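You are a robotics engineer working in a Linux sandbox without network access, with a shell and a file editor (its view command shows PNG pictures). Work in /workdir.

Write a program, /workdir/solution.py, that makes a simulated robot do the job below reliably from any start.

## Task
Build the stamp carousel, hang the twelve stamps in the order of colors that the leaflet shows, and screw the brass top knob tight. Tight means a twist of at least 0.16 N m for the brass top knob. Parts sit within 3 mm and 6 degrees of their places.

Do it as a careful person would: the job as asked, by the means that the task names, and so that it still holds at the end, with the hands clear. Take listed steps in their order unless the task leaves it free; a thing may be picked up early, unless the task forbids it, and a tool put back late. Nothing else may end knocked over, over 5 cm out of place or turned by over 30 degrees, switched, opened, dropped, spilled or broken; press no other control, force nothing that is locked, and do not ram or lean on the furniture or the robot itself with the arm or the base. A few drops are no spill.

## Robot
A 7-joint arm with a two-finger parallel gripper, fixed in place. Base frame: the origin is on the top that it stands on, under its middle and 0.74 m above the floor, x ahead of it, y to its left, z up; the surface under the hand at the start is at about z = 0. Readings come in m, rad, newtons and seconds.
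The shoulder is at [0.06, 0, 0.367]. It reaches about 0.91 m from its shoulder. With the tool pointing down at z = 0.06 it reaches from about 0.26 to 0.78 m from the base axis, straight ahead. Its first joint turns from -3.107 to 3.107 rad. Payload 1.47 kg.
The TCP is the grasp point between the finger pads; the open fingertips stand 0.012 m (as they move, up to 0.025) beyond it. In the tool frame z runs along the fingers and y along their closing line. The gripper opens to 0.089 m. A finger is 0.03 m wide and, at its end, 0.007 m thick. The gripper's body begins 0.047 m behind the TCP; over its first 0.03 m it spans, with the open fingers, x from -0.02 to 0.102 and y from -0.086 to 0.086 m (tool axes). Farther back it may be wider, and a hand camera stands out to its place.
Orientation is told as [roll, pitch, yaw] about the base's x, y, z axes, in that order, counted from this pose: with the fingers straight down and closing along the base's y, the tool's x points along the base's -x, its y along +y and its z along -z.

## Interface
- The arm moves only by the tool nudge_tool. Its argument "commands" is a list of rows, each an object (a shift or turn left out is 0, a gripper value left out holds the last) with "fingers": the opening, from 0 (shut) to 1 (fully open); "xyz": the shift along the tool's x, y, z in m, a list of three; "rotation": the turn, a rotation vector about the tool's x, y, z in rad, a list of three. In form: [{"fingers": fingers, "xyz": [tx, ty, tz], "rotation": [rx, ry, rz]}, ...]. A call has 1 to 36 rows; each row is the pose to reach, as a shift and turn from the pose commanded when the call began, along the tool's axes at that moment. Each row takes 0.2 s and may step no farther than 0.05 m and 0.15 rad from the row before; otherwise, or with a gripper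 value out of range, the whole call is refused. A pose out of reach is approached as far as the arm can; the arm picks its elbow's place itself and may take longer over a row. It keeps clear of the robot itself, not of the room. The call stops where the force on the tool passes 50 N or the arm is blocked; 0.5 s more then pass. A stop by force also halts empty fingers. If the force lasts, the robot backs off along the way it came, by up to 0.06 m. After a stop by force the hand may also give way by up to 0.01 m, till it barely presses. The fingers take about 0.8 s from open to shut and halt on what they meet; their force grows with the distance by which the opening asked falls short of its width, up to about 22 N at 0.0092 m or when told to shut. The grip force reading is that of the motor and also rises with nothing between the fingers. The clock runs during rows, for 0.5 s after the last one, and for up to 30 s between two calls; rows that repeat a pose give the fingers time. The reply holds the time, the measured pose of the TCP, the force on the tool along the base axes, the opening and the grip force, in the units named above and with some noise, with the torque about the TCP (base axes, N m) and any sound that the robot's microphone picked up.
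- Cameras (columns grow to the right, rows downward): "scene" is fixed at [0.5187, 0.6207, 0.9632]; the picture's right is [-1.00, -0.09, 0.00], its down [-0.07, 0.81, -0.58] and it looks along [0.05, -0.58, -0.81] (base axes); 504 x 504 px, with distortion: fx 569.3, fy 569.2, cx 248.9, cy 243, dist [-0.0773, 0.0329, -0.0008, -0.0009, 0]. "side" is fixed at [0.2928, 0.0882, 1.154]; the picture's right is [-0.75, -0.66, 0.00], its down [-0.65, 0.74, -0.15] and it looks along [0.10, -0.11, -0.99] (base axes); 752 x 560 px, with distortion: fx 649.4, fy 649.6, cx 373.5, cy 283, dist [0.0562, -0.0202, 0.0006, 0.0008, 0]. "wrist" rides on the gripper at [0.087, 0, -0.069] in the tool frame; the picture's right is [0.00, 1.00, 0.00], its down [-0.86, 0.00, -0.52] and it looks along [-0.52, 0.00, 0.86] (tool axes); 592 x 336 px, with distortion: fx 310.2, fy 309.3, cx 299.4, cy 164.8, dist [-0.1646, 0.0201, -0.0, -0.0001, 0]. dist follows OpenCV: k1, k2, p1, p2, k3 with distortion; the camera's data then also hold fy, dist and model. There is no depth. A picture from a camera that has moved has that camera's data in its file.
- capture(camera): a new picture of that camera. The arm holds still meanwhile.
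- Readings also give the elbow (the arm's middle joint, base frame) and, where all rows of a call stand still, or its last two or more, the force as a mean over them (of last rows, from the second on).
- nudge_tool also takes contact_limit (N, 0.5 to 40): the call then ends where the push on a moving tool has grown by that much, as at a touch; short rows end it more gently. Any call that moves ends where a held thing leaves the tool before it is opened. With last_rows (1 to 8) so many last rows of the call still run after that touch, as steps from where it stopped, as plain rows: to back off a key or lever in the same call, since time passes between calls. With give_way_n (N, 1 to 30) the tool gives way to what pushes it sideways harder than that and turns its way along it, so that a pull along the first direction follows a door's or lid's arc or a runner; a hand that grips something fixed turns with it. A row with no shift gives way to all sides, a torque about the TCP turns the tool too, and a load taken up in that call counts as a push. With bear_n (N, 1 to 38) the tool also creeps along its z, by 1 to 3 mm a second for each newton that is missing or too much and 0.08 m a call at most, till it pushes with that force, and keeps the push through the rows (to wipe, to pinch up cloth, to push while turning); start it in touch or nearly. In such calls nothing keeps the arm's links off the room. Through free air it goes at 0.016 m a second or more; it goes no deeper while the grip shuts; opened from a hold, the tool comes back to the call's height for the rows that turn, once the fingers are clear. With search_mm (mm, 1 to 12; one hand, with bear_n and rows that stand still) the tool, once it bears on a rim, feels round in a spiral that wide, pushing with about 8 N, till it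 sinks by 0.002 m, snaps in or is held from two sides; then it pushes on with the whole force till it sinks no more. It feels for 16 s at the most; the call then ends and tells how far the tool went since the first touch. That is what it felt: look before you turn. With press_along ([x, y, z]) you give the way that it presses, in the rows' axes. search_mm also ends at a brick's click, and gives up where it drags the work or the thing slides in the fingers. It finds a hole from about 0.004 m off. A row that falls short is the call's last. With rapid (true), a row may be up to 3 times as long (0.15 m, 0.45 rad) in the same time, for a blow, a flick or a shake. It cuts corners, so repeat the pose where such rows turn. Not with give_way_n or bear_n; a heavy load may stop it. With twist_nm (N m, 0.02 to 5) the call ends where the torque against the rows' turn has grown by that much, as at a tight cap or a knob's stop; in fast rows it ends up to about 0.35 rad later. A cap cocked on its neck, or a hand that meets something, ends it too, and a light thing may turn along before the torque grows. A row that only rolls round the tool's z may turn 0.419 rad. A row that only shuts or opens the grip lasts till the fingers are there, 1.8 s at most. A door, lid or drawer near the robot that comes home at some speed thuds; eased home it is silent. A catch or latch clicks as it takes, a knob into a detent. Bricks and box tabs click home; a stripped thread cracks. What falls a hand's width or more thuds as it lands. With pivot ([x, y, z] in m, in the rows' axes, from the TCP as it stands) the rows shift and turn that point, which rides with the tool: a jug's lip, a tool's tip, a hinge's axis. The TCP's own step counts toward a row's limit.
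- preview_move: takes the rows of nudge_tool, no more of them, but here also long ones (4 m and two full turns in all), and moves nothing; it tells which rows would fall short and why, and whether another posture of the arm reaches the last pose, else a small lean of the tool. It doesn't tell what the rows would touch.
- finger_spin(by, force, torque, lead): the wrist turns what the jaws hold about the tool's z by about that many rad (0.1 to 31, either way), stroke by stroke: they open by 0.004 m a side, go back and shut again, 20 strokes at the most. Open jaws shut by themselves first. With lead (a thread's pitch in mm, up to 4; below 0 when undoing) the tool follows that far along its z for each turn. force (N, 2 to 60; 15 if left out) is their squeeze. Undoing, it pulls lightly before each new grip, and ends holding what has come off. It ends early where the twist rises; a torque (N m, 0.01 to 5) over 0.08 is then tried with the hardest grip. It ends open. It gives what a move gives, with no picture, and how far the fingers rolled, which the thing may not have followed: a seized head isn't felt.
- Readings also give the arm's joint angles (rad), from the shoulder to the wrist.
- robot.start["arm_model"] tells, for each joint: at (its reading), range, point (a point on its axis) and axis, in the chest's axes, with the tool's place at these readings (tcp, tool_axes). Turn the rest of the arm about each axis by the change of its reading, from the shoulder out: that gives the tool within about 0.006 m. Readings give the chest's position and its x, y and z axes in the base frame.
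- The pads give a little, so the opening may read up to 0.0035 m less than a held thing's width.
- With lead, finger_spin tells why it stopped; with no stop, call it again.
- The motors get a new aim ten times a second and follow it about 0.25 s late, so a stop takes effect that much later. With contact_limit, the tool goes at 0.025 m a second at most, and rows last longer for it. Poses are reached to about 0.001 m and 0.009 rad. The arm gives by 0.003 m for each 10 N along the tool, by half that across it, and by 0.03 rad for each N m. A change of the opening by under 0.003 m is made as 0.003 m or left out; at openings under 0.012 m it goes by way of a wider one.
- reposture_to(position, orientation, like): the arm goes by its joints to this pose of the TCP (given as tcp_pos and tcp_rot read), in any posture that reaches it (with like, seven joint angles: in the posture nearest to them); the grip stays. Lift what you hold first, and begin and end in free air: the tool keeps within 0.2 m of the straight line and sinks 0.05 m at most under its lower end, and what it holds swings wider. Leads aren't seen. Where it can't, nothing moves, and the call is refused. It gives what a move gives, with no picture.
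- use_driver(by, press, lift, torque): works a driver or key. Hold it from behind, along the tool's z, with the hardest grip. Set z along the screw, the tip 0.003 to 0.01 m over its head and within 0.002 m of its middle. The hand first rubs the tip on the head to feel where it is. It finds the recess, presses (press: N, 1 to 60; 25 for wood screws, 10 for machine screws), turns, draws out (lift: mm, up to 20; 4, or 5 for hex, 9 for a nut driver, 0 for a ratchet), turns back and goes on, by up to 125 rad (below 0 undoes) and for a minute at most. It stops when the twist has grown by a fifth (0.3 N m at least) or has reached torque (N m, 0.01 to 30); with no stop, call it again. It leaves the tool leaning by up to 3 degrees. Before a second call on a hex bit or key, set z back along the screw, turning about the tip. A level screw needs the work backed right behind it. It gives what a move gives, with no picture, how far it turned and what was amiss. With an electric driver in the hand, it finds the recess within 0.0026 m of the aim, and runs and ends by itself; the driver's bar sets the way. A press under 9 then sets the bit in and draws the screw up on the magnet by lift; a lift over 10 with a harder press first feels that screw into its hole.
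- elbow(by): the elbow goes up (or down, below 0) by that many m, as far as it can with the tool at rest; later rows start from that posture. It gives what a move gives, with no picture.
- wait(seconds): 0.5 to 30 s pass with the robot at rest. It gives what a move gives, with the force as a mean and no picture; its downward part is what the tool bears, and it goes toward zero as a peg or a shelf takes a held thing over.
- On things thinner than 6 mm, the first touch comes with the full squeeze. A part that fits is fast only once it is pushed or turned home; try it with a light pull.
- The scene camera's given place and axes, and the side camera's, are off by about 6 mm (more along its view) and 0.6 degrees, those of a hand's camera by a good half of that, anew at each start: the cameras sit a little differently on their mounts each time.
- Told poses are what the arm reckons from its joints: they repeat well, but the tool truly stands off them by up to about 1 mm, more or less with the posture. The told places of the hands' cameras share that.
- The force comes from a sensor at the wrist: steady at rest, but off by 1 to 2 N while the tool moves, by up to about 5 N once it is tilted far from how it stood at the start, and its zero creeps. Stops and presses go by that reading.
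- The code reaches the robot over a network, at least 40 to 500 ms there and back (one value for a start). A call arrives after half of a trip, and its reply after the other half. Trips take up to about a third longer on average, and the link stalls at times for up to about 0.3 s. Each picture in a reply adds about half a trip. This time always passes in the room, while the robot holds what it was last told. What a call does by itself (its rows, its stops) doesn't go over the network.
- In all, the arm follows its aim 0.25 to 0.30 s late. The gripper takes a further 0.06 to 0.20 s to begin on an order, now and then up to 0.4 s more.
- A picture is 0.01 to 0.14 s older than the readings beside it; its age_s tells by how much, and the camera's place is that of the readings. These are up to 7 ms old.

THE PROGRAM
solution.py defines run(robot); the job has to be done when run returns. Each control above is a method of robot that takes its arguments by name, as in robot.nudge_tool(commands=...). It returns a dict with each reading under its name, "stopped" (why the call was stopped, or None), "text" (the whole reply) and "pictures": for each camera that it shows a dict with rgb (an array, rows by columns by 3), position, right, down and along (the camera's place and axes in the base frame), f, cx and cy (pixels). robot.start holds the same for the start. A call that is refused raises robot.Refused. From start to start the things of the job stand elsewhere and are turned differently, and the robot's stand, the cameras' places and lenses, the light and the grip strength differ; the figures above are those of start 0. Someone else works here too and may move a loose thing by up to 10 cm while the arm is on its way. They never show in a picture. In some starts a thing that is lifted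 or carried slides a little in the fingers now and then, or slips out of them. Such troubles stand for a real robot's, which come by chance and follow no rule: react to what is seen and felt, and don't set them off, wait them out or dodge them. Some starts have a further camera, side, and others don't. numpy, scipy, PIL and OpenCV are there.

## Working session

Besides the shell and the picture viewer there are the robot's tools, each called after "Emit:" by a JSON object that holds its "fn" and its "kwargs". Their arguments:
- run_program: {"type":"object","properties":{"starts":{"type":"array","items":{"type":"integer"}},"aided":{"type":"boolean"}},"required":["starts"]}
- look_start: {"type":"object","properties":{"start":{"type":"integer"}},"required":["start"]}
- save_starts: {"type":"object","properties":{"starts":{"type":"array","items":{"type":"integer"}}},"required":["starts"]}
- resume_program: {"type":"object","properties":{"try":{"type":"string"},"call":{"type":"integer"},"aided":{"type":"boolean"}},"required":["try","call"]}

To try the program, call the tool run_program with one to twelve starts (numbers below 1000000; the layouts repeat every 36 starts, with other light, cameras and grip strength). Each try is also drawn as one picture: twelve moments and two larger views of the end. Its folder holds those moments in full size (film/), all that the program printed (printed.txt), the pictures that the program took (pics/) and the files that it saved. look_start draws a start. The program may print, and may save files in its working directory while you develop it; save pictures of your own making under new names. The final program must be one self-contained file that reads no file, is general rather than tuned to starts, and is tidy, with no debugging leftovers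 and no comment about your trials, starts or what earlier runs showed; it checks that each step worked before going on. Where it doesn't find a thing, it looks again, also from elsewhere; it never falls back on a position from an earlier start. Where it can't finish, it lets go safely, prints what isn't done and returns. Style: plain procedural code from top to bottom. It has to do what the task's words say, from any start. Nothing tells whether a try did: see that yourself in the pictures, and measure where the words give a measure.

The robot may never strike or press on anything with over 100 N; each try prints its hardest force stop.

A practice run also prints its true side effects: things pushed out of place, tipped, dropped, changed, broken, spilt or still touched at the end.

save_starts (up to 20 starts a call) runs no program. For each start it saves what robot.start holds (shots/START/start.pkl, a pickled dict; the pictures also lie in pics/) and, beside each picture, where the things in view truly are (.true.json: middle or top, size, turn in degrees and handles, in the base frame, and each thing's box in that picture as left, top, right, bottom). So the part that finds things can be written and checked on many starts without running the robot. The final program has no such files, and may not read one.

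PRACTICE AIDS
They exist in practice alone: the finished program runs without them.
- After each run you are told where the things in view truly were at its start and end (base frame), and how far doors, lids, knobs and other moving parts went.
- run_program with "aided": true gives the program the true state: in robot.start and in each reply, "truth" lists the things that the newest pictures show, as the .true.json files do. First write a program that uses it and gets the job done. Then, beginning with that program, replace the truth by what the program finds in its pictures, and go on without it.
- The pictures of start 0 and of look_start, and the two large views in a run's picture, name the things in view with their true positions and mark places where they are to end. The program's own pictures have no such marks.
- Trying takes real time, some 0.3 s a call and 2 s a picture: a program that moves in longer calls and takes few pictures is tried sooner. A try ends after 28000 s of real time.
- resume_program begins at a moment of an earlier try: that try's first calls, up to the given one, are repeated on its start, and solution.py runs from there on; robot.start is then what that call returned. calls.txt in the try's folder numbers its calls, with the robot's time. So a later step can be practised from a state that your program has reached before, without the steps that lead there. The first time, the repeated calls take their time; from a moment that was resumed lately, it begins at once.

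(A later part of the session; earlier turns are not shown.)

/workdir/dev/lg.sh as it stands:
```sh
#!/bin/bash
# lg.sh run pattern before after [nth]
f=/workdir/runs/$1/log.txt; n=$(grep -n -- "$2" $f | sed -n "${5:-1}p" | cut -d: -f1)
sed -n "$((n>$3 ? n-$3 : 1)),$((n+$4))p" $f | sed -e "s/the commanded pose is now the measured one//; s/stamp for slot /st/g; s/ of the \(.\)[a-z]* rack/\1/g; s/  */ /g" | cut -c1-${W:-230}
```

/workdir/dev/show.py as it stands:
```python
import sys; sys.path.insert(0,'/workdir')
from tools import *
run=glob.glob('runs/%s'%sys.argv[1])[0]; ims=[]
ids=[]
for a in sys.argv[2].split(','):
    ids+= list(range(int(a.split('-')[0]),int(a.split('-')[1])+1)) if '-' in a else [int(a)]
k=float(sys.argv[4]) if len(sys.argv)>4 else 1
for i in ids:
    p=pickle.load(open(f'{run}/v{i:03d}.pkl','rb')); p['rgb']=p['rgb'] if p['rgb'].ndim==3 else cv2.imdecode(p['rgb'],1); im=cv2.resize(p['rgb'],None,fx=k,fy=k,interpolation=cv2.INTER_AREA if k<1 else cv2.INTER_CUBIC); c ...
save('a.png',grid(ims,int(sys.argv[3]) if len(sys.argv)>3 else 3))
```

Emit:
{"fn": "run_program", "kwargs": {"starts": [17,28,23,4,12,22,6,13], "aided": true}}

```text
start 17: the program ran to its end; ended at 191 s after 69 calls; force stops 0; side effects: none; picture: runs/025_start17/film.png
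truly, at the start (base frame, m): carousel stand middle [0.545, 0.067, 0.115], turned -139.0 degrees; long sleeve middle [0.309, -0.026, 0.029], turned -135.0 degrees; large stamp rack middle [0.83, 0.28, 0.014], turned -124.0 degrees; red stamp middle [0.303, -0.208, 0.032], turned -135.0 degrees; orange stamp middle [0.39, -0.208, 0.032], turned -135.0 degrees; yellow stamp middle [0.346, -0.076, 0.032], turned -135.0 degrees; green stamp middle [0.434, -0.076, 0.032], turned -135.0 degrees; teal stamp middle [0.259, -0.164, 0.032], turned -135.0 degrees; blue stamp middle [0.478, -0.12, 0.032], turned -135.0 degrees; purple stamp middle [0.346, -0.164, 0.032], turned -135.0 degrees; pink stamp middle [0.346, -0.252, 0.032], turned -135.0 degrees; long sleeve middle [0.252, -0.083, 0.029], turned -135.0 degrees; small stamp rack middle [0.648, 0.231, 0.014], turned -124.0 degrees; black stamp middle [0.434, -0.164, 0.032], turned -135.0 degrees; white stamp middle [0.303, -0.12, 0.032], turned -135.0 degrees; brown stamp middle [0.39, -0.12, 0.032], turned -135.0 degrees
truly, at the end (base frame, m): carousel stand middle [0.545, 0.067, 0.115], turned -139.0 degrees; long sleeve middle [0.545, 0.068, 0.047], turned -121.0 degrees; large stamp rack middle [0.539, 0.342, 0.01], turned -153.0 degrees; red stamp middle [0.303, -0.207, 0.032], turned -135.0 degrees; orange stamp middle [0.391, -0.208, 0.032], turned -135.0 degrees; yellow stamp middle [0.347, -0.076, 0.032], turned -135.0 degrees; green stamp middle [0.435, -0.077, 0.032], turned -135.0 degrees; teal stamp middle [0.259, -0.163, 0.032], turned -135.0 degrees; blue stamp middle [0.479, -0.121, 0.032], turned -135.0 degrees; purple stamp middle [0.347, -0.164, 0.032], turned -135.0 degrees; pink stamp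 middle [0.347, -0.252, 0.032], turned -135.0 degrees; long sleeve middle [0.253, -0.082, 0.029], turned -135.0 degrees; small stamp rack middle [0.648, 0.231, 0.014], turned -124.0 degrees; black stamp middle [0.435, -0.164, 0.032], turned -135.0 degrees; white stamp middle [0.303, -0.12, 0.032], turned -135.0 degrees; brown stamp middle [0.391, -0.12, 0.032], turned -135.0 degrees
t158 BELIEF SHIFTED with large rack
t166 Trying again: there is no room to put the large rack down.
t166 Trying again: there is no room to put the large rack down.
t166 Trying again: there is no room to put the large rack down.
t166 Trying again: there is no room to put the large rack down.
t166 Trying again: there is no room to put the large rack down.
t166 Not done: there is no room to put the large rack down. Not in place: dish, knob, large rack, long sleeve, short sleeve, small rack, stamp. The knob is not tight.
t166 While letting go: there is no room to put the large rack down.

start 28: the program ran to its end; ended at 838 s after 404 calls; force stops 0; side effects: none; picture: runs/025_start28/film.png
truly, at the start (base frame, m): carousel stand middle [0.503, 0.03, 0.115], turned -120.0 degrees; long sleeve middle [0.274, -0.062, 0.029], turned -135.0 degrees; large stamp rack middle [0.759, 0.256, 0.014], turned -133.0 degrees; red stamp middle [0.267, -0.243, 0.032], turned -135.0 degrees; orange stamp middle [0.355, -0.243, 0.032], turned -135.0 degrees; yellow stamp middle [0.311, -0.112, 0.032], turned -135.0 degrees; green stamp middle [0.399, -0.112, 0.032], turned -135.0 degrees; teal stamp middle [0.223, -0.199, 0.032], turned -135.0 degrees; blue stamp middle [0.443, -0.156, 0.032], turned -135.0 degrees; purple stamp middle [0.311, -0.199, 0.032], turned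 -135.0 degrees; pink stamp middle [0.311, -0.287, 0.032], turned -135.0 degrees; long sleeve middle [0.217, -0.118, 0.029], turned -135.0 degrees; small stamp rack middle [0.572, 0.233, 0.014], turned -133.0 degrees; black stamp middle [0.399, -0.199, 0.032], turned -135.0 degrees; white stamp middle [0.267, -0.156, 0.032], turned -135.0 degrees; brown stamp middle [0.355, -0.156, 0.032], turned -135.0 degrees
truly, at the end (base frame, m): carousel stand middle [0.569, -0.045, 0.115], turned -118.0 degrees; long sleeve middle [0.569, -0.045, 0.047], turned -165.0 degrees; large stamp rack middle [0.569, -0.045, 0.082], turned -148.0 degrees; red stamp middle [0.621, -0.012, 0.067], turned -138.0 degrees; orange stamp middle [0.583, 0.015, 0.066], turned -105.0 degrees; yellow stamp middle [0.537, 0.007, 0.066], turned -102.0 degrees; green stamp middle [0.509, -0.033, 0.067], turned -58.0 degrees; teal stamp middle [0.517, -0.08, 0.068], turned 77.0 degrees; blue stamp middle [0.556, -0.107, 0.069], turned 59.0 degrees; purple stamp middle [0.603, -0.098, 0.069], turned 77.0 degrees; pink stamp middle [0.63, -0.059, 0.068], turned 167.0 degrees; long sleeve middle [0.569, -0.045, 0.117], turned -121.0 degrees; small stamp rack middle [0.569, -0.046, 0.152], turned -143.0 degrees; black stamp middle [0.601, -0.022, 0.137], turned -157.0 degrees; white stamp middle [0.545, -0.015, 0.137], turned -57.0 degrees; brown stamp middle [0.538, -0.071, 0.138], turned -37.0 degrees
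t153 BELIEF SHIFTED with large rack
t832 Trying again: there is no room to take the stamp for slot 2 of the small rack.
t832 Trying again: there is no room to take the stamp for slot 2 of the small rack.
t832 Trying again: there is no room to take the stamp for slot 2 of the small rack.
t832 Trying again: there is no room to take the stamp for slot 2 of the small rack.
t832 Trying again: there is no room to take the stamp for slot 2 of the small rack.
t832 Not done: there is no room to take the stamp for slot 2 of the small rack. Not in place: dish, knob, short sleeve, stamp. The knob is not tight.

start 23: the program ran to its end; ended at 1282 s after 522 calls; force stops 0; side effects: none; picture: runs/025_start23/film.png
truly, at the start (base frame, m): carousel stand middle [0.503, 0.117, 0.115], turned -138.0 degrees; long sleeve middle [0.274, 0.009, 0.029], turned -135.0 degrees; large stamp rack middle [0.78, 0.312, 0.014], turned -139.0 degrees; red stamp middle [0.267, -0.173, 0.032], turned -135.0 degrees; orange stamp middle [0.355, -0.173, 0.032], turned -135.0 degrees; yellow stamp middle [0.311, -0.041, 0.032], turned -135.0 degrees; green stamp middle [0.399, -0.041, 0.032], turned -135.0 degrees; teal stamp middle [0.223, -0.129, 0.032], turned -135.0 degrees; blue stamp middle [0.443, -0.085, 0.032], turned -135.0 degrees; purple stamp middle [0.311, -0.129, 0.032], turned -135.0 degrees; pink stamp middle [0.311, -0.216, 0.032], turned -135.0 degrees; long sleeve middle [0.217, -0.047, 0.029], turned -135.0 degrees; small stamp rack middle [0.592, 0.311, 0.014], turned -139.0 degrees; black stamp middle [0.399, -0.129, 0.032], turned -135.0 degrees; white stamp middle [0.267, -0.085, 0.032], turned -135.0 degrees; brown stamp middle [0.355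, -0.085, 0.032], turned -135.0 degrees
truly, at the end (base frame, m): carousel stand middle [0.503, 0.117, 0.115], turned -138.0 degrees; long sleeve middle [0.503, 0.117, 0.047], turned -155.0 degrees; large stamp rack middle [0.503, 0.117, 0.082], turned -132.0 degrees; red stamp middle [0.566, 0.122, 0.067], turned -178.0 degrees; orange stamp middle [0.544, 0.164, 0.066], turned -144.0 degrees; yellow stamp middle [0.498, 0.179, 0.066], turned -128.0 degrees; green stamp middle [0.456, 0.158, 0.067], turned -85.0 degrees; teal stamp middle [0.441, 0.113, 0.068], turned 46.0 degrees; blue stamp middle [0.463, 0.071, 0.069], turned 3.0 degrees; purple stamp middle [0.508, 0.056, 0.069], turned 47.0 degrees; pink stamp middle [0.55, 0.076, 0.068], turned 138.0 degrees; long sleeve middle [0.503, 0.117, 0.117], turned -109.0 degrees; small stamp rack middle [0.503, 0.117, 0.152], turned -86.0 degrees; black stamp middle [0.543, 0.12, 0.137], turned 164.0 degrees; white stamp middle [0.5, 0.157, 0.137], turned -87.0 degrees; brown stamp middle [0.464, 0.113, 0.138], turned -71.0 degrees
t802 BELIEF SHIFTED with dish
t889 Trying again: the knob slipped out of the fingers.
t1003 Trying again: the knob didn't go down to its seat.
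t1073 Trying again: the knob didn't go down to its seat.
t1142 Trying again: the knob didn't go down to its seat.
t1210 Trying again: the knob didn't go down to its seat.
t1278 Not done: the knob didn't go down to its seat. Not in place: knob. The knob is not tight.

start 4: the program ran to its end; ended at 1101 s after 453 calls; force stops 0; side effects: none; picture: runs/025_start4/film.png
truly, at the start (base frame, m): carousel stand middle [0.4, -0.366, 0.115], turned -177.0 degrees; long sleeve middle [0.2, -0.237, 0.029], turned -180.0 degrees; large stamp rack middle [0.738, -0.368, 0.014], turned 171.0 degrees; red stamp middle [0.067, -0.361, 0.032], turned -180.0 degrees; orange stamp middle [0.129, -0.423, 0.032], turned -180.0 degrees; yellow stamp middle [0.191, -0.299, 0.032], turned -180.0 degrees; green stamp middle [0.253, -0.361, 0.032], turned -180.0 degrees; teal stamp middle [0.067, -0.299, 0.032], turned -180.0 degrees; blue stamp middle [0.253, -0.423, 0.032], turned -180.0 degrees; purple stamp middle [0.129, -0.361, 0.032], turned -180.0 degrees; pink stamp middle [0.067, -0.423, 0.032], turned -180.0 degrees; long sleeve middle [0.12, -0.237, 0.029], turned -180.0 degrees; small stamp rack middle [0.616, -0.224, 0.014], turned 171.0 degrees; black stamp middle [0.191, -0.423, 0.032], turned -180.0 degrees; white stamp middle [0.129, -0.299, 0.032], turned -180.0 degrees; brown stamp middle [0.191, -0.361, 0.032], turned -180.0 degrees
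truly, at the end (base frame, m): carousel stand middle [0.401, -0.367, 0.115], turned -177.0 degrees; long sleeve middle [0.401, -0.367, 0.047], turned 153.0 degrees; large stamp rack middle [0.401, -0.366, 0.082], turned 159.0 degrees; red stamp middle [0.457, -0.342, 0.066], turned -148.0 degrees; orange stamp middle [0.424, -0.31, 0.066], turned -116.0 degrees; yellow stamp middle [0.376, -0.311, 0.067], turned -109.0 degrees; green stamp middle [0.344, -0.345, 0.068], turned -60.0 degrees; teal stamp middle [0.346, -0.393, 0.069], turned 71.0 degrees; blue stamp middle [0.379, -0.425, 0.069], turned 76.0 degrees; purple stamp middle [0.427, -0.423, 0.068], turned 163.0 degrees; pink stamp middle [0.459, -0.389, 0.067], turned -153.0 degrees; long sleeve middle [0.401, -0.366, 0.117], turned -156.0 degrees; small stamp rack middle [0.401, -0.367, 0.152], turned -154.0 degrees; black stamp middle [0.438, -0.35, 0.137], turned -167.0 degrees; white stamp middle [0.384, -0.331, 0.137], turned -69.0 degrees; brown stamp middle [0.366, -0.385, 0.139], turned -46.0 degrees
t426 TAKE OUT stamp for slot 2 of the large rack
t446 now at [ 0.4176 -0.1509  0.    ]
t580 BELIEF SHIFTED with small rack
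t1101 Done.

start 12: the program ran to its end; ended at 1111 s after 449 calls; force stops 0; side effects: none; picture: runs/025_start12/film.png
truly, at the start (base frame, m): carousel stand middle [0.31, 0.424, 0.115], turned -76.0 degrees; long sleeve middle [0.237, 0.2, 0.029], turned -90.0 degrees; large stamp rack middle [0.362, 0.735, 0.014], turned -90.0 degrees; red stamp middle [0.361, 0.067, 0.032], turned -90.0 degrees; orange stamp middle [0.423, 0.129, 0.032], turned -90.0 degrees; yellow stamp middle [0.299, 0.191, 0.032], turned -90.0 degrees; green stamp middle [0.361, 0.253, 0.032], turned -90.0 degrees; teal stamp middle [0.299, 0.067, 0.032], turned -90.0 degrees; blue stamp middle [0.423, 0.253, 0.032], turned -90.0 degrees; purple stamp middle [0.361, 0.129, 0.032], turned -90.0 degrees; pink stamp middle [0.423, 0.067, 0.032], turned -90.0 degrees; long sleeve middle [0.237, 0.12, 0.029], turned -90.0 degrees; small stamp rack middle [0.24, 0.592, 0.014], turned -90.0 degrees; black stamp middle [0.423, 0.191, 0.032], turned -90.0 degrees; white stamp middle [0.299, 0.129, 0.032], turned -90.0 degrees; brown stamp middle [0.361, 0.191, 0.032], turned -90.0 degrees
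truly, at the end (base frame, m): carousel stand middle [0.31, 0.424, 0.115], turned -77.0 degrees; long sleeve middle [0.31, 0.424, 0.047], turned -77.0 degrees; large stamp rack middle [0.31, 0.424, 0.082], turned -81.0 degrees; red stamp middle [0.372, 0.434, 0.069], turned 121.0 degrees; orange stamp middle [0.347, 0.474, 0.068], turned -141.0 degrees; yellow stamp middle [0.3, 0.485, 0.066], turned -123.0 degrees; green stamp middle [0.261, 0.46, 0.066], turned -80.0 degrees; teal stamp middle [0.25, 0.415, 0.066], turned -3.0 degrees; blue stamp middle [0.275, 0.373, 0.068], turned 10.0 degrees; purple stamp middle [0.322, 0.363, 0.069], turned 57.0 degrees; pink stamp middle [0.361, 0.389, 0.069], turned 105.0 degrees; long sleeve middle [0.31, 0.424, 0.117], turned -50.0 degrees; small stamp rack middle [0.31, 0.424, 0.152], turned -78.0 degrees; black stamp middle [0.349, 0.434, 0.138], turned 172.0 degrees; white stamp middle [0.303, 0.462, 0.137], turned -98.0 degrees; brown stamp middle [0.271, 0.415, 0.137], turned -56.0 degrees
t143 BELIEF SHIFTED with large rack
t727 TAKE OUT stamp for slot 3 of the small rack
t748 now at [0.0956 0.3894 0.    ]
t1111 Done.

start 22: the program ran to its end; ended at 1190 s after 446 calls; force stops 0; side effects: none; picture: runs/025_start22/film.png
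truly, at the start (base frame, m): carousel stand middle [0.416, -0.339, 0.115], turned 169.0 degrees; long sleeve middle [0.2, -0.237, 0.029], turned -180.0 degrees; large stamp rack middle [0.774, -0.346, 0.014], turned -173.0 degrees; red stamp middle [0.067, -0.361, 0.032], turned -180.0 degrees; orange stamp middle [0.129, -0.423, 0.032], turned -180.0 degrees; yellow stamp middle [0.191, -0.299, 0.032], turned -180.0 degrees; green stamp middle [0.253, -0.361, 0.032], turned -180.0 degrees; teal stamp middle [0.067, -0.299, 0.032], turned -180.0 degrees; blue stamp middle [0.253, -0.423, 0.032], turned -180.0 degrees; purple stamp middle [0.129, -0.361, 0.032], turned -180.0 degrees; pink stamp middle [0.067, -0.423, 0.032], turned -180.0 degrees; long sleeve middle [0.12, -0.237, 0.029], turned -180.0 degrees; small stamp rack middle [0.618, -0.242, 0.014], turned -173.0 degrees; black stamp middle [0.191, -0.423, 0.032], turned -180.0 degrees; white stamp middle [0.129, -0.299, 0.032], turned -180.0 degrees; brown stamp middle [0.191, -0.361, 0.032], turned -180.0 degrees
truly, at the end (base frame, m): carousel stand middle [0.416, -0.339, 0.115], turned 169.0 degrees; long sleeve middle [0.416, -0.339, 0.047], turned 135.0 degrees; large stamp rack middle [0.417, -0.339, 0.082], turned 130.0 degrees; red stamp middle [0.465, -0.3, 0.066], turned -137.0 degrees; orange stamp middle [0.423, -0.277, 0.067], turned -97.0 degrees; yellow stamp middle [0.378, -0.293, 0.068], turned -95.0 degrees; green stamp middle [0.356, -0.335, 0.069], turned -47.0 degrees; teal stamp middle [0.369, -0.38, 0.069], turned 86.0 degrees; blue stamp middle [0.411, -0.402, 0.069], turned 66.0 degrees; purple stamp middle [0.457, -0.388, 0.067], turned 175.0 degrees; pink stamp middle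 [0.478, -0.345, 0.066], turned 179.0 degrees; long sleeve middle [0.416, -0.339, 0.117], turned -147.0 degrees; small stamp rack middle [0.417, -0.339, 0.152], turned -140.0 degrees; black stamp middle [0.447, -0.313, 0.137], turned -152.0 degrees; white stamp middle [0.39, -0.309, 0.138], turned -58.0 degrees; brown stamp middle [0.386, -0.366, 0.139], turned -36.0 degrees
t472 TAKE OUT stamp for slot 2 of the large rack
t493 now at [ 0.4331 -0.1218  0.    ]
t670 BELIEF SHIFTED with small rack
t1189 Done.

start 6: the program ran to its end; ended at 1070 s after 425 calls; force stops 0; side effects: none; picture: runs/025_start6/film.png
truly, at the start (base frame, m): carousel stand middle [0.473, 0.089, 0.115], turned -144.0 degrees; long sleeve middle [0.274, 0.009, 0.029], turned -135.0 degrees; large stamp rack middle [0.789, 0.312, 0.014], turned -126.0 degrees; red stamp middle [0.267, -0.173, 0.032], turned -135.0 degrees; orange stamp middle [0.355, -0.173, 0.032], turned -135.0 degrees; yellow stamp middle [0.311, -0.041, 0.032], turned -135.0 degrees; green stamp middle [0.399, -0.041, 0.032], turned -135.0 degrees; teal stamp middle [0.223, -0.129, 0.032], turned -135.0 degrees; blue stamp middle [0.443, -0.085, 0.032], turned -135.0 degrees; purple stamp middle [0.311, -0.129, 0.032], turned -135.0 degrees; pink stamp middle [0.311, -0.216, 0.032], turned -135.0 degrees; long sleeve middle [0.217, -0.047, 0.029], turned -135.0 degrees; small stamp rack middle [0.607, 0.267, 0.014], turned -126.0 degrees; black stamp middle [0.399, -0.129, 0.032], turned -135.0 degrees; white stamp middle [0.267, -0.085, 0.032], turned -135.0 degrees; brown stamp middle [0.355, -0.085, 0.032], turned -135.0 degrees
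truly, at the end (base frame, m): carousel stand middle [0.473, 0.089, 0.115], turned -144.0 degrees; long sleeve middle [0.473, 0.089, 0.047], turned -153.0 degrees; large stamp rack middle [0.474, 0.089, 0.082], turned -134.0 degrees; red stamp middle [0.537, 0.089, 0.067], turned 179.0 degrees; orange stamp middle [0.517, 0.134, 0.066], turned -145.0 degrees; yellow stamp middle [0.473, 0.152, 0.066], turned -129.0 degrees; green stamp middle [0.431, 0.132, 0.067], turned -86.0 degrees; teal stamp middle [0.413, 0.088, 0.068], turned 45.0 degrees; blue stamp middle [0.432, 0.044, 0.069], turned 1.0 degrees; purple stamp middle [0.475, 0.027, 0.069], turned 46.0 degrees; pink stamp middle [0.519, 0.046, 0.069], turned 138.0 degrees; long sleeve middle [0.473, 0.089, 0.117], turned -110.0 degrees; small stamp rack middle [0.474, 0.089, 0.152], turned -89.0 degrees; black stamp middle [0.515, 0.09, 0.138], turned 164.0 degrees; white stamp middle [0.473, 0.129, 0.137], turned -87.0 degrees; brown stamp middle [0.434, 0.086, 0.138], turned -71.0 degrees
t424 TAKE OUT stamp for slot 4 of the large rack
t444 now at [0.3637 0.2742 0.    ]
t571 BELIEF SHIFTED with small rack
t1070 Done.

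start 13: the program ran to its end; ended at 1276 s after 432 calls; force stops 0; side effects: none; picture: runs/025_start13/film.png
truly, at the start (base frame, m): carousel stand middle [0.544, 0.06, 0.115], turned -141.0 degrees; long sleeve middle [0.309, -0.026, 0.029], turned -135.0 degrees; large stamp rack middle [0.825, 0.262, 0.014], turned -133.0 degrees; red stamp middle [0.303, -0.208, 0.032], turned -135.0 degrees; orange stamp middle [0.39, -0.208, 0.032], turned -135.0 degrees; yellow stamp middle [0.346, -0.076, 0.032], turned -135.0 degrees; green stamp middle [0.434, -0.076, 0.032], turned -135.0 degrees; teal stamp middle [0.259, -0.164, 0.032], turned -135.0 degrees; blue stamp middle [0.478, -0.12, 0.032], turned -135.0 degrees; purple stamp middle [0.346, -0.164, 0.032], turned -135.0 degrees; pink stamp middle [0.346, -0.252, 0.032], turned -135.0 degrees; long sleeve middle [0.252, -0.083, 0.029], turned -135.0 degrees; small stamp rack middle [0.638, 0.24, 0.014], turned -133.0 degrees; black stamp middle [0.434, -0.164, 0.032], turned -135.0 degrees; white stamp middle [0.303, -0.12, 0.032], turned -135.0 degrees; brown stamp middle [0.39, -0.12, 0.032], turned -135.0 degrees
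truly, at the end (base frame, m): carousel stand middle [0.544, 0.06, 0.115], turned -141.0 degrees; long sleeve middle [0.544, 0.06, 0.047], turned -165.0 degrees; large stamp rack middle [0.544, 0.06, 0.082], turned -135.0 degrees; red stamp middle [0.607, 0.06, 0.067], turned 178.0 degrees; orange stamp middle [0.588, 0.105, 0.066], turned -144.0 degrees; yellow stamp middle [0.543, 0.122, 0.066], turned -13.0 degrees; green stamp middle [0.499, 0.104, 0.067], turned -87.0 degrees; teal stamp middle [0.481, 0.06, 0.068], turned 0.0 degrees; blue stamp middle [0.501, 0.016, 0.069], turned 1.0 degrees; purple stamp middle [0.545, -0.002, 0.069], turned 45.0 degrees; pink stamp middle [0.589, 0.016, 0.068], turned 141.0 degrees; long sleeve middle [0.544, 0.06, 0.117], turned -138.0 degrees; small stamp rack middle [0.544, 0.06, 0.152], turned -88.0 degrees; black stamp middle [0.584, 0.06, 0.137], turned 164.0 degrees; white stamp middle [0.542, 0.099, 0.137], turned -104.0 degrees; brown stamp middle [0.504, 0.057, 0.138], turned -70.0 degrees
t987 BELIEF SHIFTED with dish
t1275 Done.
```

```bash
cd /workdir; W=210 bash dev/lg.sh 025_start23 "knob slipped" 14 75 | sed -e 's/ q \[[^]]*\]//'
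```

```text
>>> fetch knob@[0.7216 0.4544 0.004 ]
>>>> pick knob@[0.7216 0.4544 0.004 ]
>>>>> plan_grasp knob@[0.7216 0.4544 0.004 ]
<<<<< plan_grasp {'cost': 1.365, 'yaw': -2.548, 'lean': -0.45, 'opening': 0.046, 'room': 0.036}
 [371] nudge12 t878 [0.6899, 0.4318, 0.1025] [0.0, 0.45, -2.55] F [0.4, 0.0, -0.8] w 0.046
 [372] picture v086 wrist 
 [373] nudge16 t883 [0.7174, 0.4518, 0.037] [-0.0, 0.45, -2.55] F [0.8, -0.5, -0.1] w 0.046
 [374] nudge1 t885 [0.7176, 0.452, 0.0375] [-0.0, 0.45, -2.55] F [0.4, -0.2, 0.0] w 0.0276
>>>>> lift
 [375] nudge6 t887 [0.717, 0.4518, 0.102] [-0.0, 0.45, -2.55] F [0.3, -0.4, -1.7] w 0.0276
<<<<< lift part seen: 0.9561 [ 0.0021 -0.001 0.001 ]
<<<< pick True
>>> has_stayed
 [376] nudge15 t889 [0.5964, 0.3369, 0.1807] [0.34, 0.0, -1.88] F [0.8, -0.1, -0.2] w 0.0 stopped in row 8: the held thing left the tool; 
PRINT Trying again: the knob slipped out of the fingers.
 [377] nudge1 t891 [0.5968, 0.3366, 0.1808] [0.34, 0.0, -1.88] F [0.7, 0.5, 0.0] w 0.034
 [378] nudge6 t893 [0.5836, 0.3413, 0.2183] [0.34, 0.0, -1.88] F [0.7, 0.1, -0.1] w 0.034
> screw_on knob@[0.6035 0.3237 0.1504]
>> thread knob@[0.6035 0.3237 0.1504]
>>> fetch knob@[0.6035 0.3237 0.1504]
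>>>> pick knob@[0.6035 0.3237 0.1504]
>>>>> hunt knob@[0.6035 0.3237 0.1504]
 [379] nudge4 t894 [0.6092, 0.4005, 0.2335] [0.0, -0.06, -1.69] F [0.2, 0.2, 0.1] w 0.0888
 [380] picture v087 wrist 
 [381] nudge10 t898 [0.5397, 0.3668, 0.2347] [0.0, -0.05, -0.56] F [0.4, -0.4, -0.3] w 0.0888
 [382] picture v088 wrist 
 [383] nudge6 t902 [0.5104, 0.2599, 0.1324] [0.0, -0.56, -0.73] F [0.9, 1.0, -0.3] w 0.0888
 [384] picture v089 wrist 
 [385] nudge14 t906 [0.5909, 0.2209, 0.1619] [0.0, -0.05, -2.13] F [0.3, -0.1, -0.5] w 0.0888
 [386] picture v090 wrist 
<<<<< hunt 1 stray seen: knob@[0.5789 0.2001 0.0037] 0.9080 knob@[0.5789 0.2011 0.0237] 0.8074 [ 0.002 0.0019 -1. ]
>>>>> plan_grasp knob@[0.5789 0.2011 0.0237]
<<<<< plan_grasp {'cost': 17.425, 'yaw': -2.03, 'lean': 0.55, 'opening': 0.04, 'room': 0.023}
 [387] nudge6 t912 [0.5989, 0.2418, 0.0948] [-0.0, -0.55, -2.03] F [0.3, 0.4, 0.3] w 0.0404
 [388] picture v091 wrist 
 [389] nudge17 t917 [0.5838, 0.2098, 0.0391] [-0.0, -0.55, -2.03] F [0.1, 0.5, 0.9] w 0.0404 stopped in row 17: touch
 [390] nudge1 t918 [0.5838, 0.2099, 0.039] [-0.0, -0.55, -2.03] F [0.2, 0.5, 0.3] w 0.0404
 [391] nudge2 t919 [0.5972, 0.2382, 0.0906] [-0.0, -0.55, -2.03] F [0.4, 0.6, -0.1] w 0.0404
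>>>>> hunt knob@[0.5786 0.1997 0.0236]
 [392] nudge6 t921 [0.6159, 0.2611, 0.2337] [0.0, -0.06, -2.13] F [0.3, -0.3, 0.0] w 0.0888
 [393] picture v092 wrist 
 [394] nudge13 t925 [0.4834, 0.285, 0.2101] [0.0, -0.3, -0.74] F [0.7, 0.3, 0.1] w 0.0888
 [395] picture v093 wrist 
 [396] nudge5 t929 [0.5115, 0.26, 0.1324] [-0.0, -0.56, -0.73] F [1.0, 0.7, 0.1] w 0.0888
 [397] picture v094 wrist 
 [398] nudge13 t933 [0.5921, 0.2201, 0.1615] [0.0, -0.05, -2.13] F [0.1, 0.1, 0.1] w 0.0888
 [399] picture v095 wrist 
<<<<< hunt part seen: 0.6592 [-0.0011 0.0004 0.0008] 1 stray seen: knob@[0.5801 0.1999 0.0038] 0.8312 knob@[0.579 0.2006 0.0052] 0.8132 [0.011 0.0004 0.9999]
>>>>> plan_grasp knob@[0.579 0.2006 0.0052]
<<<<< plan_grasp {'cost': 0.954, 'yaw': -2.331, 'lean': 0.3, 'opening': 0.046, 'room': 0.028}
 [400] nudge5 t939 [0.5963, 0.2188, 0.109] [0.0, -0.31, -2.33] F [0.1, -0.1, -0.1] w 0.046
 [401] picture v096 wrist 
 [402] nudge17 t944 [0.5814, 0.2034, 0.0371] [-0.0, -0.3, -2.33] F [-0.1, 0.0, 0.2] w 0.046
 [403] nudge1 t946 [0.5814, 0.2034, 0.0372] [-0.0, -0.3, -2.33] F [0.2, -0.1, 0.3] w 0.0281
>>>>> lift
 [404] nudge6 t948 [0.5819, 0.2034, 0.1019] [-0.0, -0.3, -2.33] F [0.0, -0.1, -1.1] w 0.0281
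<<<<< lift part seen: 0.8043 [-0.0003 -0.0001 0.0001]
<<<< pick True
>>> has_stayed
 [405] nudge13 t952 [0.4514, 0.2241, 0.2431] [-0.0, -0.56, -1.13] F [0.7, 0.9, -0.7] w 0.0281
 [406] picture v097 wrist 
<<< has_stayed True -1.4 stand seen: 0.6929 [ 0.0008 -0.0008 0. ]
 [407] nudge8 t955 [0.4997, 0.1205, 0.2808] [0.01, -0.29, -1.15] F [0.3, 0.4, -0.9] w 0.0281
 [408] nudge2 t956 [0.501, 0.1211, 0.2711] [-0.01, -0.28, -1.13] F [0.4, 0.3, -0.8] w 0.0281
>>> lower_to_seat 0.2235
 [409] nudge7 t958 [0.5003, 0.1213, 0.2658] [-0.01, -0.28, -1.13] F [0.3, 0.4, 0.4] w 0.0281 stopped in row 4: touch
 [410] nudge25 t964 [0.5014, 0.1218, 0.2655] [-0.01, -0.28, -1.13] F [-2.0, -0.5, 5.9] w 0.0281
 [411] wait0 t965 [0.5015, 0.1218, 0.2655] [-0.01, -0.28, -1.13] F [-2.0, -0.7, 5.6] w 0.0281
 [412] nudge1 t966 [0.5014, 0.1218, 0.2655] [-0.0, -0.28, -1.13] F [0.8, 0.2, 3.4] w 0.0281
 [413] nudge5 t967 [0.5005, 0.1218, 0.2658] [0.0, -0.28, -1.14] F [0.5, 0.7, 0.3] w 0.0276 stopped in row 3: touch
 [414] nudge1 t985 [0.5007, 0.1231, 0.2652] [-0.0, -0.29, -1.16] F [-2.1, -0.6, 6.2] w 0.0276 the tool went since the first touch: [0.0001, 0.0016, -0.0003]
<<< lower_to_seat True
 [415] nudge7 t987 [0.4998, 0.1228, 0.2877] [-0.0, -0.28, -1.14] F [0.4, 0.3, -0.8] w 0.0276
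>>> put_down
 [416] nudge14 t991 [0.397, 0.2955, 0.0605] [0.0, -0.29, -0.88] F [0.3, 0.3, -0.7] w 0.0276
 [417] nudge12 t993 [0.3973, 0.2966, 0.0363] [-0.0, -0.29, -0.88] F [-0.2, 0.2, 0.7] w 0.0276 stopped in row 9: touch
>>>> release table
 [418] nudge1 t995 [0.3966, 0.2967, 0.0364] [-0.0, -0.29, -0.88] F [0.3, 0.4, 0.2] w 0.0389
 [419] nudge6 t997 [0.3863, 0.3098, 0.0942] [0.0, -0.29, -0.88] F [0.7, 0.4, 0.2] w 0.0389
<<<< release seat seen: 0.0097 [0.0002 0.0019 0.2332]
>>> measure_rod
 [420] nudge9 t999 [0.4887, 0.1309, 0.3068] [0.0, -0.05, -0.84] F [-0.1, -0.2, 0.1] w 0.0888
 [421] picture v098 wrist 
 [422] nudge12 t1003 [0.513, 0.1337, 0.3071] [0.0, -0.06, -2.24] F [-0.3, -0.3, 0.0] w 0.0888
 [423] picture v099 wrist 
<<< measure_rod rod seen: 0.7595 0.8311 [-0.0001 -0.0001 0. ] [0.5019 0.1179 0. ]
PRINT Trying again: the knob didn't go down to its seat.
> screw_on knob@[0.3995 0.2938 0. ]
>> thread knob@[0.3995 0.2938 0. ]
>>> fetch knob@[0.3995 0.2938 0. ]
```

```bash
cd /workdir && grep -E "find_stand|rod seen|BELIEF|stand seen" runs/025_start28/log.txt | cut -c1-200; W=210 bash dev/lg.sh 025_start28 "no room to take" 62 3 | sed -e 's/ q \[[^]]*\]//'
```

```text
>>> find_stand 1
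<<< find_stand True
<< measure_rod  rod seen: 0.9031 0.9031 [-0.  0.  0.] [ 0.5692 -0.0443  0.    ]
<< has_stayed True -1.4 stand seen: 0.8521 [ 0.0001 -0.0015  0.    ]
<< measure_rod  on seat seen: 0.8722 [-0.      0.0006 -0.    ] rod seen: 0.8875 0.8812 [-0.     -0.0001  0.    ] [ 0.5689 -0.0443  0.    ]
PRINT BELIEF SHIFTED with large rack
<< has_stayed False -1.4 stand seen: 0.0940 [-0.0053 -0.0036  0.    ] -0.6 stand seen: 0.1750 [ 0.0014 -0.0015  0.    ]
>>> find_stand 0
<<< find_stand True
<< measure_rod  rod seen: 0.8879 0.8804 [-0.     -0.0001  0.    ] [ 0.5688 -0.0442  0.    ]
<< measure_rod  on seat seen: 0.8720 [-0.0005 -0.      0.    ] rod seen: 0.9004 0.8212 [0.0002 0.0002 0.    ] [ 0.5686 -0.044   0.    ]
<< has_stayed True -1.4 stand seen: 0.6343 [ 0.0008 -0.0014  0.    ]
<< measure_rod  on seat seen: 0.6721 [0.0001 0.0004 0.    ] rod seen: 0.8142 0.7176 [-0.0005 -0.      0.    ] [ 0.5687 -0.0441  0.    ]
<< has_stayed True -1.4 stand seen: 0.7378 [ 0.002  -0.0017  0.    ]
<< measure_rod  on seat seen: 0.7569 [0.0002 0.0004 0.    ] rod seen: 0.7971 0.8097 [-0.0002 -0.0001  0.    ] [ 0.5688 -0.044   0.    ]
 [348] picture v091 wrist 
 [349] nudge9 t723 [0.3884, 0.2064, 0.2338] [0.0, -0.06, -0.7] F [0.0, 0.1, -0.7] w 0.0887
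 [350] picture v092 wrist 
 [351] nudge12 t726 [0.4817, 0.2221, 0.2335] [-0.0, -0.06, -2.11] F [0.0, -0.1, -0.7] w 0.0887
 [352] picture v093 wrist 
 [353] nudge11 t731 [0.6994, 0.0841, 0.1647] [0.0, -0.05, 3.02] F [0.2, 0.0, -0.8] w 0.0887
 [354] picture v094 wrist 
 [355] nudge24 t737 [0.6494, 0.0908, 0.1629] [0.0, -0.05, -0.26] F [0.2, -0.1, -0.9] w 0.0887
 [356] picture v095 wrist 
 [357] nudge11 t742 [0.332, 0.0578, 0.2323] [0.0, -0.05, -1.41] F [0.2, -0.2, -0.6] w 0.0887
 [358] picture v096 wrist 
 [359] nudge10 t744 [0.4051, 0.0278, 0.2347] [-0.0, -0.06, -2.54] F [0.0, 0.1, -1.3] w 0.0887
 [360] picture v097 wrist 
>>>>> restore_posture [ 0.5159 -0.1721 0.2337]
 [361] nudge1 t747 [0.4046, 0.0286, 0.2592] [-0.0, -0.06, -2.54] F [0.7, -0.2, -0.7] w 0.0887
 [362] elbow0 t748 [0.4046, 0.0287, 0.2592] [-0.0, -0.06, -2.54] F [0.5, -0.2, -1.0] w 0.0887 out of reach, approached as far as the arm can: row 1
 [363] repos0 t750 [0.4047, 0.0286, 0.259] [-0.0, -0.06, -2.54] F [0.5, -0.2, -1.0] w 0.0887
<<<<< restore_posture 1 stray seen: stamp@[0.7397 0.1293 0.004 ] 0.5340 2 stray seen: stamp@[0.6266 0.3352 0.0039] 0.4698 3 stray seen: stamp@[0.6661 0.1336 0.0038] 0.4563 4 stray seen: stamp@[0.6507 0.0713 0.0
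 [364] nudge8 t752 [0.5157, -0.173, 0.2343] [-0.0, -0.06, -2.95] F [0.3, 0.2, -0.4] w 0.0887
 [365] picture v098 wrist 
 [366] nudge12 t756 [0.4423, -0.1131, 0.2333] [0.0, -0.06, -1.56] F [-0.1, -0.2, -0.9] w 0.0887
 [367] picture v099 wrist 
 [368] nudge8 t760 [0.5859, -0.1448, 0.2335] [0.0, -0.06, -0.62] F [0.4, 0.2, -0.7] w 0.0887
 [369] picture v100 wrist 
 [370] nudge12 t763 [0.7149, -0.0406, 0.2451] [0.0, -0.31, -2.02] F [0.2, -0.3, -0.3] w 0.0887
 [371] picture v101 wrist 
 [372] nudge15 t769 [0.7664, 0.2813, 0.2085] [-0.0, -0.31, -0.4] F [0.1, 0.0, -1.2] w 0.0887
 [373] picture v102 wrist 
 [374] nudge5 t770 [0.699, 0.348, 0.1987] [0.01, -0.55, -0.57] F [0.0, 0.2, -1.1] w 0.0887
 [375] picture v103 wrist 
 [376] nudge6 t774 [0.6116, 0.4222, 0.2328] [-0.0, -0.06, -0.54] F [0.3, 0.4, -0.9] w 0.0887
 [377] picture v104 wrist 
 [378] nudge6 t776 [0.5322, 0.4887, 0.17] [0.0, -0.56, -0.63] F [-0.5, 0.3, -0.9] w 0.0887
 [379] picture v105 wrist 
 [380] nudge11 t781 [0.6686, 0.1635, 0.1638] [0.0, -0.06, -0.87] F [-0.1, 0.1, -1.0] w 0.0887
 [381] picture v106 wrist 
 [382] nudge12 t785 [0.7011, 0.1662, 0.1632] [-0.0, -0.06, -2.27] F [0.3, -0.1, -0.6] w 0.0887
 [383] picture v107 wrist 
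 [384] nudge12 t790 [0.4206, 0.4579, 0.2336] [0.0, -0.06, -1.67] F [-0.5, 0.7, -0.8] w 0.0887
 [385] picture v108 wrist 
 [386] nudge12 t793 [0.3448, 0.4037, 0.2338] [0.0, -0.06, -0.27] F [0.2, 0.4, -0.8] w 0.0887
 [387] picture v109 wrist 
 [388] nudge19 t799 [0.2431, -0.1992, 0.234] [-0.0, -0.06, -2.17] F [0.0, -0.2, -0.9] w 0.0887
 [389] picture v110 wrist 
 [390] nudge12 t803 [0.2727, -0.2895, 0.2349] [0.0, -0.05, 2.73] F [0.4, 0.3, -0.5] w 0.0887
 [391] picture v111 wrist 
 [392] nudge32 t812 [0.5164, 0.5997, 0.1703] [0.0, -0.56, 0.11] F [-0.4, 0.1, -1.2] w 0.0887
 [393] picture v112 wrist 
 [394] nudge6 t814 [0.576, 0.5621, 0.209] [0.0, -0.31, 0.46] F [0.3, 0.0, -1.7] w 0.0887
 [395] picture v113 wrist 
 [396] nudge32 t823 [0.2506, -0.3861, 0.1698] [0.0, -0.56, -2.26] F [-0.1, -0.4, -0.2] w 0.0887
 [397] picture v114 wrist 
 [398] nudge3 t824 [0.2527, -0.4057, 0.2456] [0.0, -0.3, -2.35] F [0.1, 0.0, -0.3] w 0.0887
 [399] picture v115 wrist 
 [400] nudge9 t829 [0.2868, -0.3491, 0.1331] [-0.0, -0.56, -1.48] F [-0.5, -0.2, -0.5] w 0.0887
 [401] picture v116 wrist 
 [402] nudge10 t832 [0.3553, -0.3827, 0.2689] [0.0, -0.06, -2.39] F [0.6, 0.0, -1.4] w 0.0887
 [403] picture v117 wrist 
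<<<< hunt 5 stray seen: stamp@[0.66 0.1368 0.0197] 0.4973 6 stray seen: stamp@[ 0.296 -0.4679 0.0188] 0.4697 stamp@[ 0.3054 -0.4282 0.0245] 0.5710 [ 0.1485 -0.9471 -0.2845] colour seen: 0.4037 st2s
>>>> plan_grasp st2s@[ 0.3054 -0.4282 0.0245]
<<< pick False
>>> part_in_the_way st2s@[ 0.3054 -0.4282 0.0245]
PRINT Trying again: there is no room to take the st2s.
> insert_stamp st2s@[ 0.3054 -0.4282 0.0245] 2.2000
>> fetch st2s@[ 0.3054 -0.4282 0.0245]
>>> pick st2s@[ 0.3054 -0.4282 0.0245]
```

```bash
cd /workdir && grep -vE "^   \[" runs/025_start28/log.txt | sed -e "s/stamp for slot /st/g; s/ of the \(.\)[a-z]* rack/\1/g; s/  */ /g" | grep -B14 -m1 "hunt" | cut -c1-1500; grep -E "picture v0(7[6-9]|8[0-9])" runs/025_start28/log.txt | cut -c1-60 | tr '\n' ';'; python dev/show.py 025_start23 89,90,91,94,95,96 2; cp view/a.png view/b.png
```

```text
<< see_rack small rack seen: 0.7558 [ 0.0013 -0.0013 0. ] 2.2630 0.0035 small rack colours seen: 3 0.5862 0.1716 large rack seen: 0.8146 [ 0.0005 -0.0005 0. ] 0.5871 -0.0022 large rack colours seen: 8 1.0051 -0.4003
> seat_stamp st1s@[ 0.0108 -0. 0.0655] 0.5871
>> release rack
> inspect_slot st1s@[ 0.6018 -0.0212 0.1094] 2.2000
>> see_rack small rack@[ 0.5688 -0.044 0.142 ] 1.4022
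<< see_rack small rack seen: 0.7452 [ 0.0005 -0.0011 0. ] 0.6564 0.0519 small rack colours seen: 4 1.1481 -0.0195 large rack seen: 0.8002 [0.0006 0.0003 0. ] 0.5659 -0.0212 large rack colours seen: 8 0.8779 -0.6151
< inspect_slot head seen: 0.9261 [-0.0004 -0.0006 0. ] 0.8012 -0.0003
> inspect_slot st2s@[ 0.5443 -0.0122 0.1094] 2.2000
>> see_rack small rack@[ 0.5688 -0.044 0.142 ] 2.2136
<< see_rack small rack seen: 0.7927 [ 0.0004 -0.0009 0. ] 0.6658 0.0095 small rack colours seen: 4 0.5424 -0.1722 large rack seen: 0.8189 [ 0.0002 -0.0003 0. ] 0.5652 -0.0007 large rack colours seen: 8 0.9858 -0.4045
< inspect_slot head seen: 0.5460 [-0.0013 0.0001 0. ] 0.7238 -0.0005
> insert_stamp st2s@[ 0.5448 -0.0136 0.1094] 2.2000
>> fetch st2s@[ 0.5448 -0.0136 0.1094]
>>> pick st2s@[ 0.5448 -0.0136 0.1094]
>>>> hunt st2s@[ 0.5448 -0.0136 0.1094]
   [309] picture v076 wrist ;   [314] picture v077 wrist true-held black stamp world [ 0.;   [322] picture v078 wrist ;   [324] picture v079 wrist ;   [326] picture v080 wrist ;   [328] picture v081 wrist ;   [330] picture v082 wrist ;   [332] picture v083 wrist ;   [334] picture v084 wrist ;   [336] picture v085 wrist ;   [338] picture v086 wrist ;   [340] picture v087 wrist ;   [342] picture v088 wrist ;   [344] picture v089 wrist ;
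```

View /workdir/view/b.png

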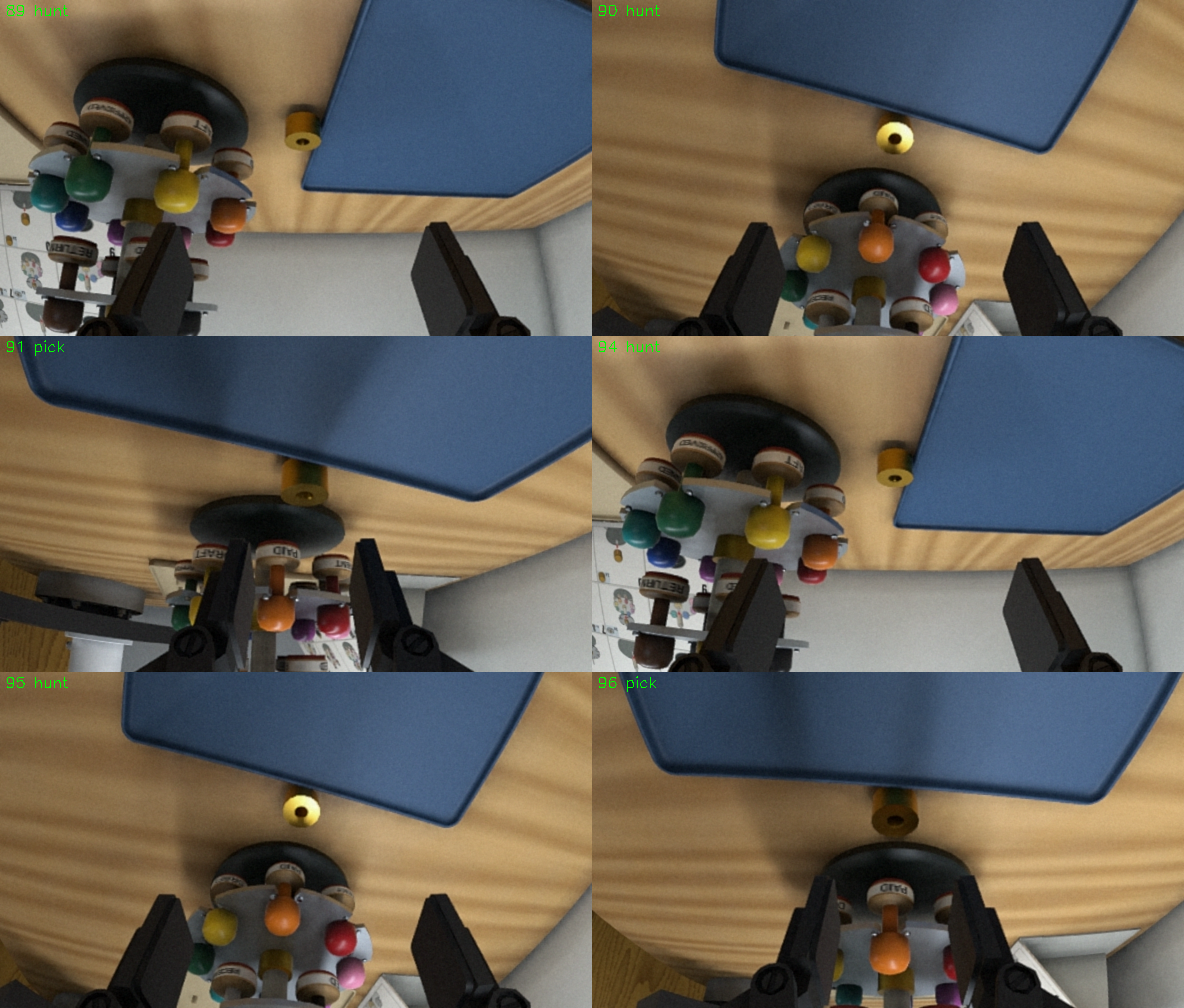

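```bash
cd /workdir && python dev/show.py 025_start28 78,79 1 1.6; for r in 025_start{4,12,22,6,13,23,28}; do grep -h "hung seen" runs/$r/log.txt | sed -e "s/stamp for slot /\n/g; s/ of the \(.\)[a-z]* rack hung seen:/\1/g" | tr -d '[]' | awk -v r=$r 'NF>=10{b=0;s=0;for(i=2;i<=8;i+=3){if($(i+2)<0.004&&$(i+1)>b)b=$(i+1); if($i>s)s=$i}; printf "%s %s best %.2f shown %.2f | %s\n",r,$1,b,s,$0}'; done | sort -k4 -n | head -24 | cut -c1-150; grep -h "head seen" runs/019_*/log.txt runs/02[015]_*/log.txt | sed -e 's/.*head seen: //' | sort -n | head -14
```

```text
025_start22 2l best 0.17 shown 1.00 | 2l 0.88   0.1653 0.0053 1.     0.1699 0.0038 1.     0.1967 0.0042 
025_start4 2l best 0.24 shown 1.00 | 2l 0.9216 0.2041 0.0067 1.     0.3013 0.0075 1.     0.241  0.0037 
025_start6 4l best 0.26 shown 1.00 | 4l 0.8846 0.1746 0.0062 1.     0.2269 0.0039 1.     0.2611 0.0039 
025_start12 3s best 0.27 shown 1.00 | 3s 0.7292 0.2339 0.006  1.     0.2703 0.0021 1.     0.2111 0.0068 
025_start13 2s best 0.69 shown 1.00 | 2s 1.     0.5508 0.0007 1.     0.6937 0.0005 0. 0. 0. 
025_start12 8l best 0.74 shown 1.00 | 8l 0. 0. 0. 0.2286 0.304  0.0007 1.     0.7447 0.0024 
025_start6 4l best 0.74 shown 1.00 | 4l 1.     0.7417 0.0012 0.3611 0.5143 0.0023 0. 0. 0. 
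025_start22 4s best 0.75 shown 1.00 | 4s 0.475 0.624 0.001 1.     0.7514 0.0009 1.     0.7117 0.0013 
025_start12 5l best 0.77 shown 1.00 | 5l 1.     0.7704 0.0017 0.3143 0.4345 0.003  0. 0. 0. 
025_start22 2s best 0.78 shown 1.00 | 2s 1.     0.3875 0.0003 0. 0. 0. 1.     0.7819 0.0002 
025_start4 2s best 0.78 shown 1.00 | 2s 1.     0.7138 0.002  0.25   0.3126 0.0028 0.8095 0.7766 0.0011 
025_start6 2s best 0.79 shown 1.00 | 2s 1.     0.5699 0.0016 1.     0.7947 0.0017 0. 0. 0. 
025_start6 4l best 0.79 shown 1.00 | 4l 1.     0.7934 0.0013 0.3611 0.515  0.0024 0. 0. 0. 
025_start12 5l best 0.80 shown 1.00 | 5l 1.     0.8002 0.0015 0.4571 0.6305 0.003  0. 0. 0. 
025_start12 8l best 0.80 shown 1.00 | 8l 0. 0. 0. 0. 0. 0. 1.     0.7969 0.0026 
025_start22 2s best 0.80 shown 1.00 | 2s 1.     0.7207 0.0004 0.8462 0.7591 0.0012 1.     0.8015 0.0005 
025_start22 8l best 0.80 shown 1.00 | 8l 0.6389 0.7537 0.0019 1.     0.803  0.0001 0. 0. 0. 
025_start12 5l best 0.81 shown 1.00 | 5l 1.     0.808  0.0016 0.4286 0.5918 0.003  0. 0. 0. 
025_start13 7l best 0.81 shown 1.00 | 7l 0. 0. 0. 0.2286 0.3164 0.0003 1.     0.8056 0.0017 
025_start22 8l best 0.81 shown 1.00 | 8l 0.8108 0.7379 0.0019 1.     0.8061 0.0007 0. 0. 0. 
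025_start23 4l best 0.82 shown 1.00 | 4l 1.     0.82   0.0013 0.3714 0.5123 0.0008 0. 0. 0. 
025_start23 7l best 0.82 shown 1.00 | 7l 0. 0. 0. 0. 0. 0. 1.     0.8247 0.0013 
025_start4 5l best 0.82 shown 1.00 | 5l 0. 0. 0. 0. 0. 0. 1.     0.8193 0.0013 
025_start13 4l best 0.83 shown 1.00 | 4l 1.     0.8279 0.0018 0.3143 0.4353 0.001  0. 0. 0. 
0.2343 [0.0141 0.0047 0.    ] 0.3257 -0.0011
0.2461 [0.0072 0.0057 0.    ] 0.3198 0.0014
0.2475 [0.0161 0.0061 0.    ] 0.4203 -0.0033
0.2756 [0.0092 0.0053 0.    ] 0.2925 0.0037
0.2768 [0.009 0.006 0.   ] 0.4410 0.0036
0.3728 [0.0084 0.0049 0.    ] 0.2463 0.0031
0.5460 [-0.0013  0.0001  0.    ] 0.7238 -0.0005
0.5746 [-0.0007 -0.0005  0.    ] 0.6289 -0.0011
0.6476 [0.001  0.0002 0.    ] 0.6098 -0.0013
0.6499 [-0.0001 -0.0001  0.    ] 0.5394 -0.0016
0.6797 [-0.0007 -0.0005  0.    ] 0.5179 -0.0007
0.6889 [-0.001  -0.0006  0.    ] 0.4892 -0.0014
0.6895 [0.0003 0.0003 0.    ] 0.7392 -0.0007
0.6954 [-0.0005  0.0003  0.    ] 0.5933 -0.0014
```

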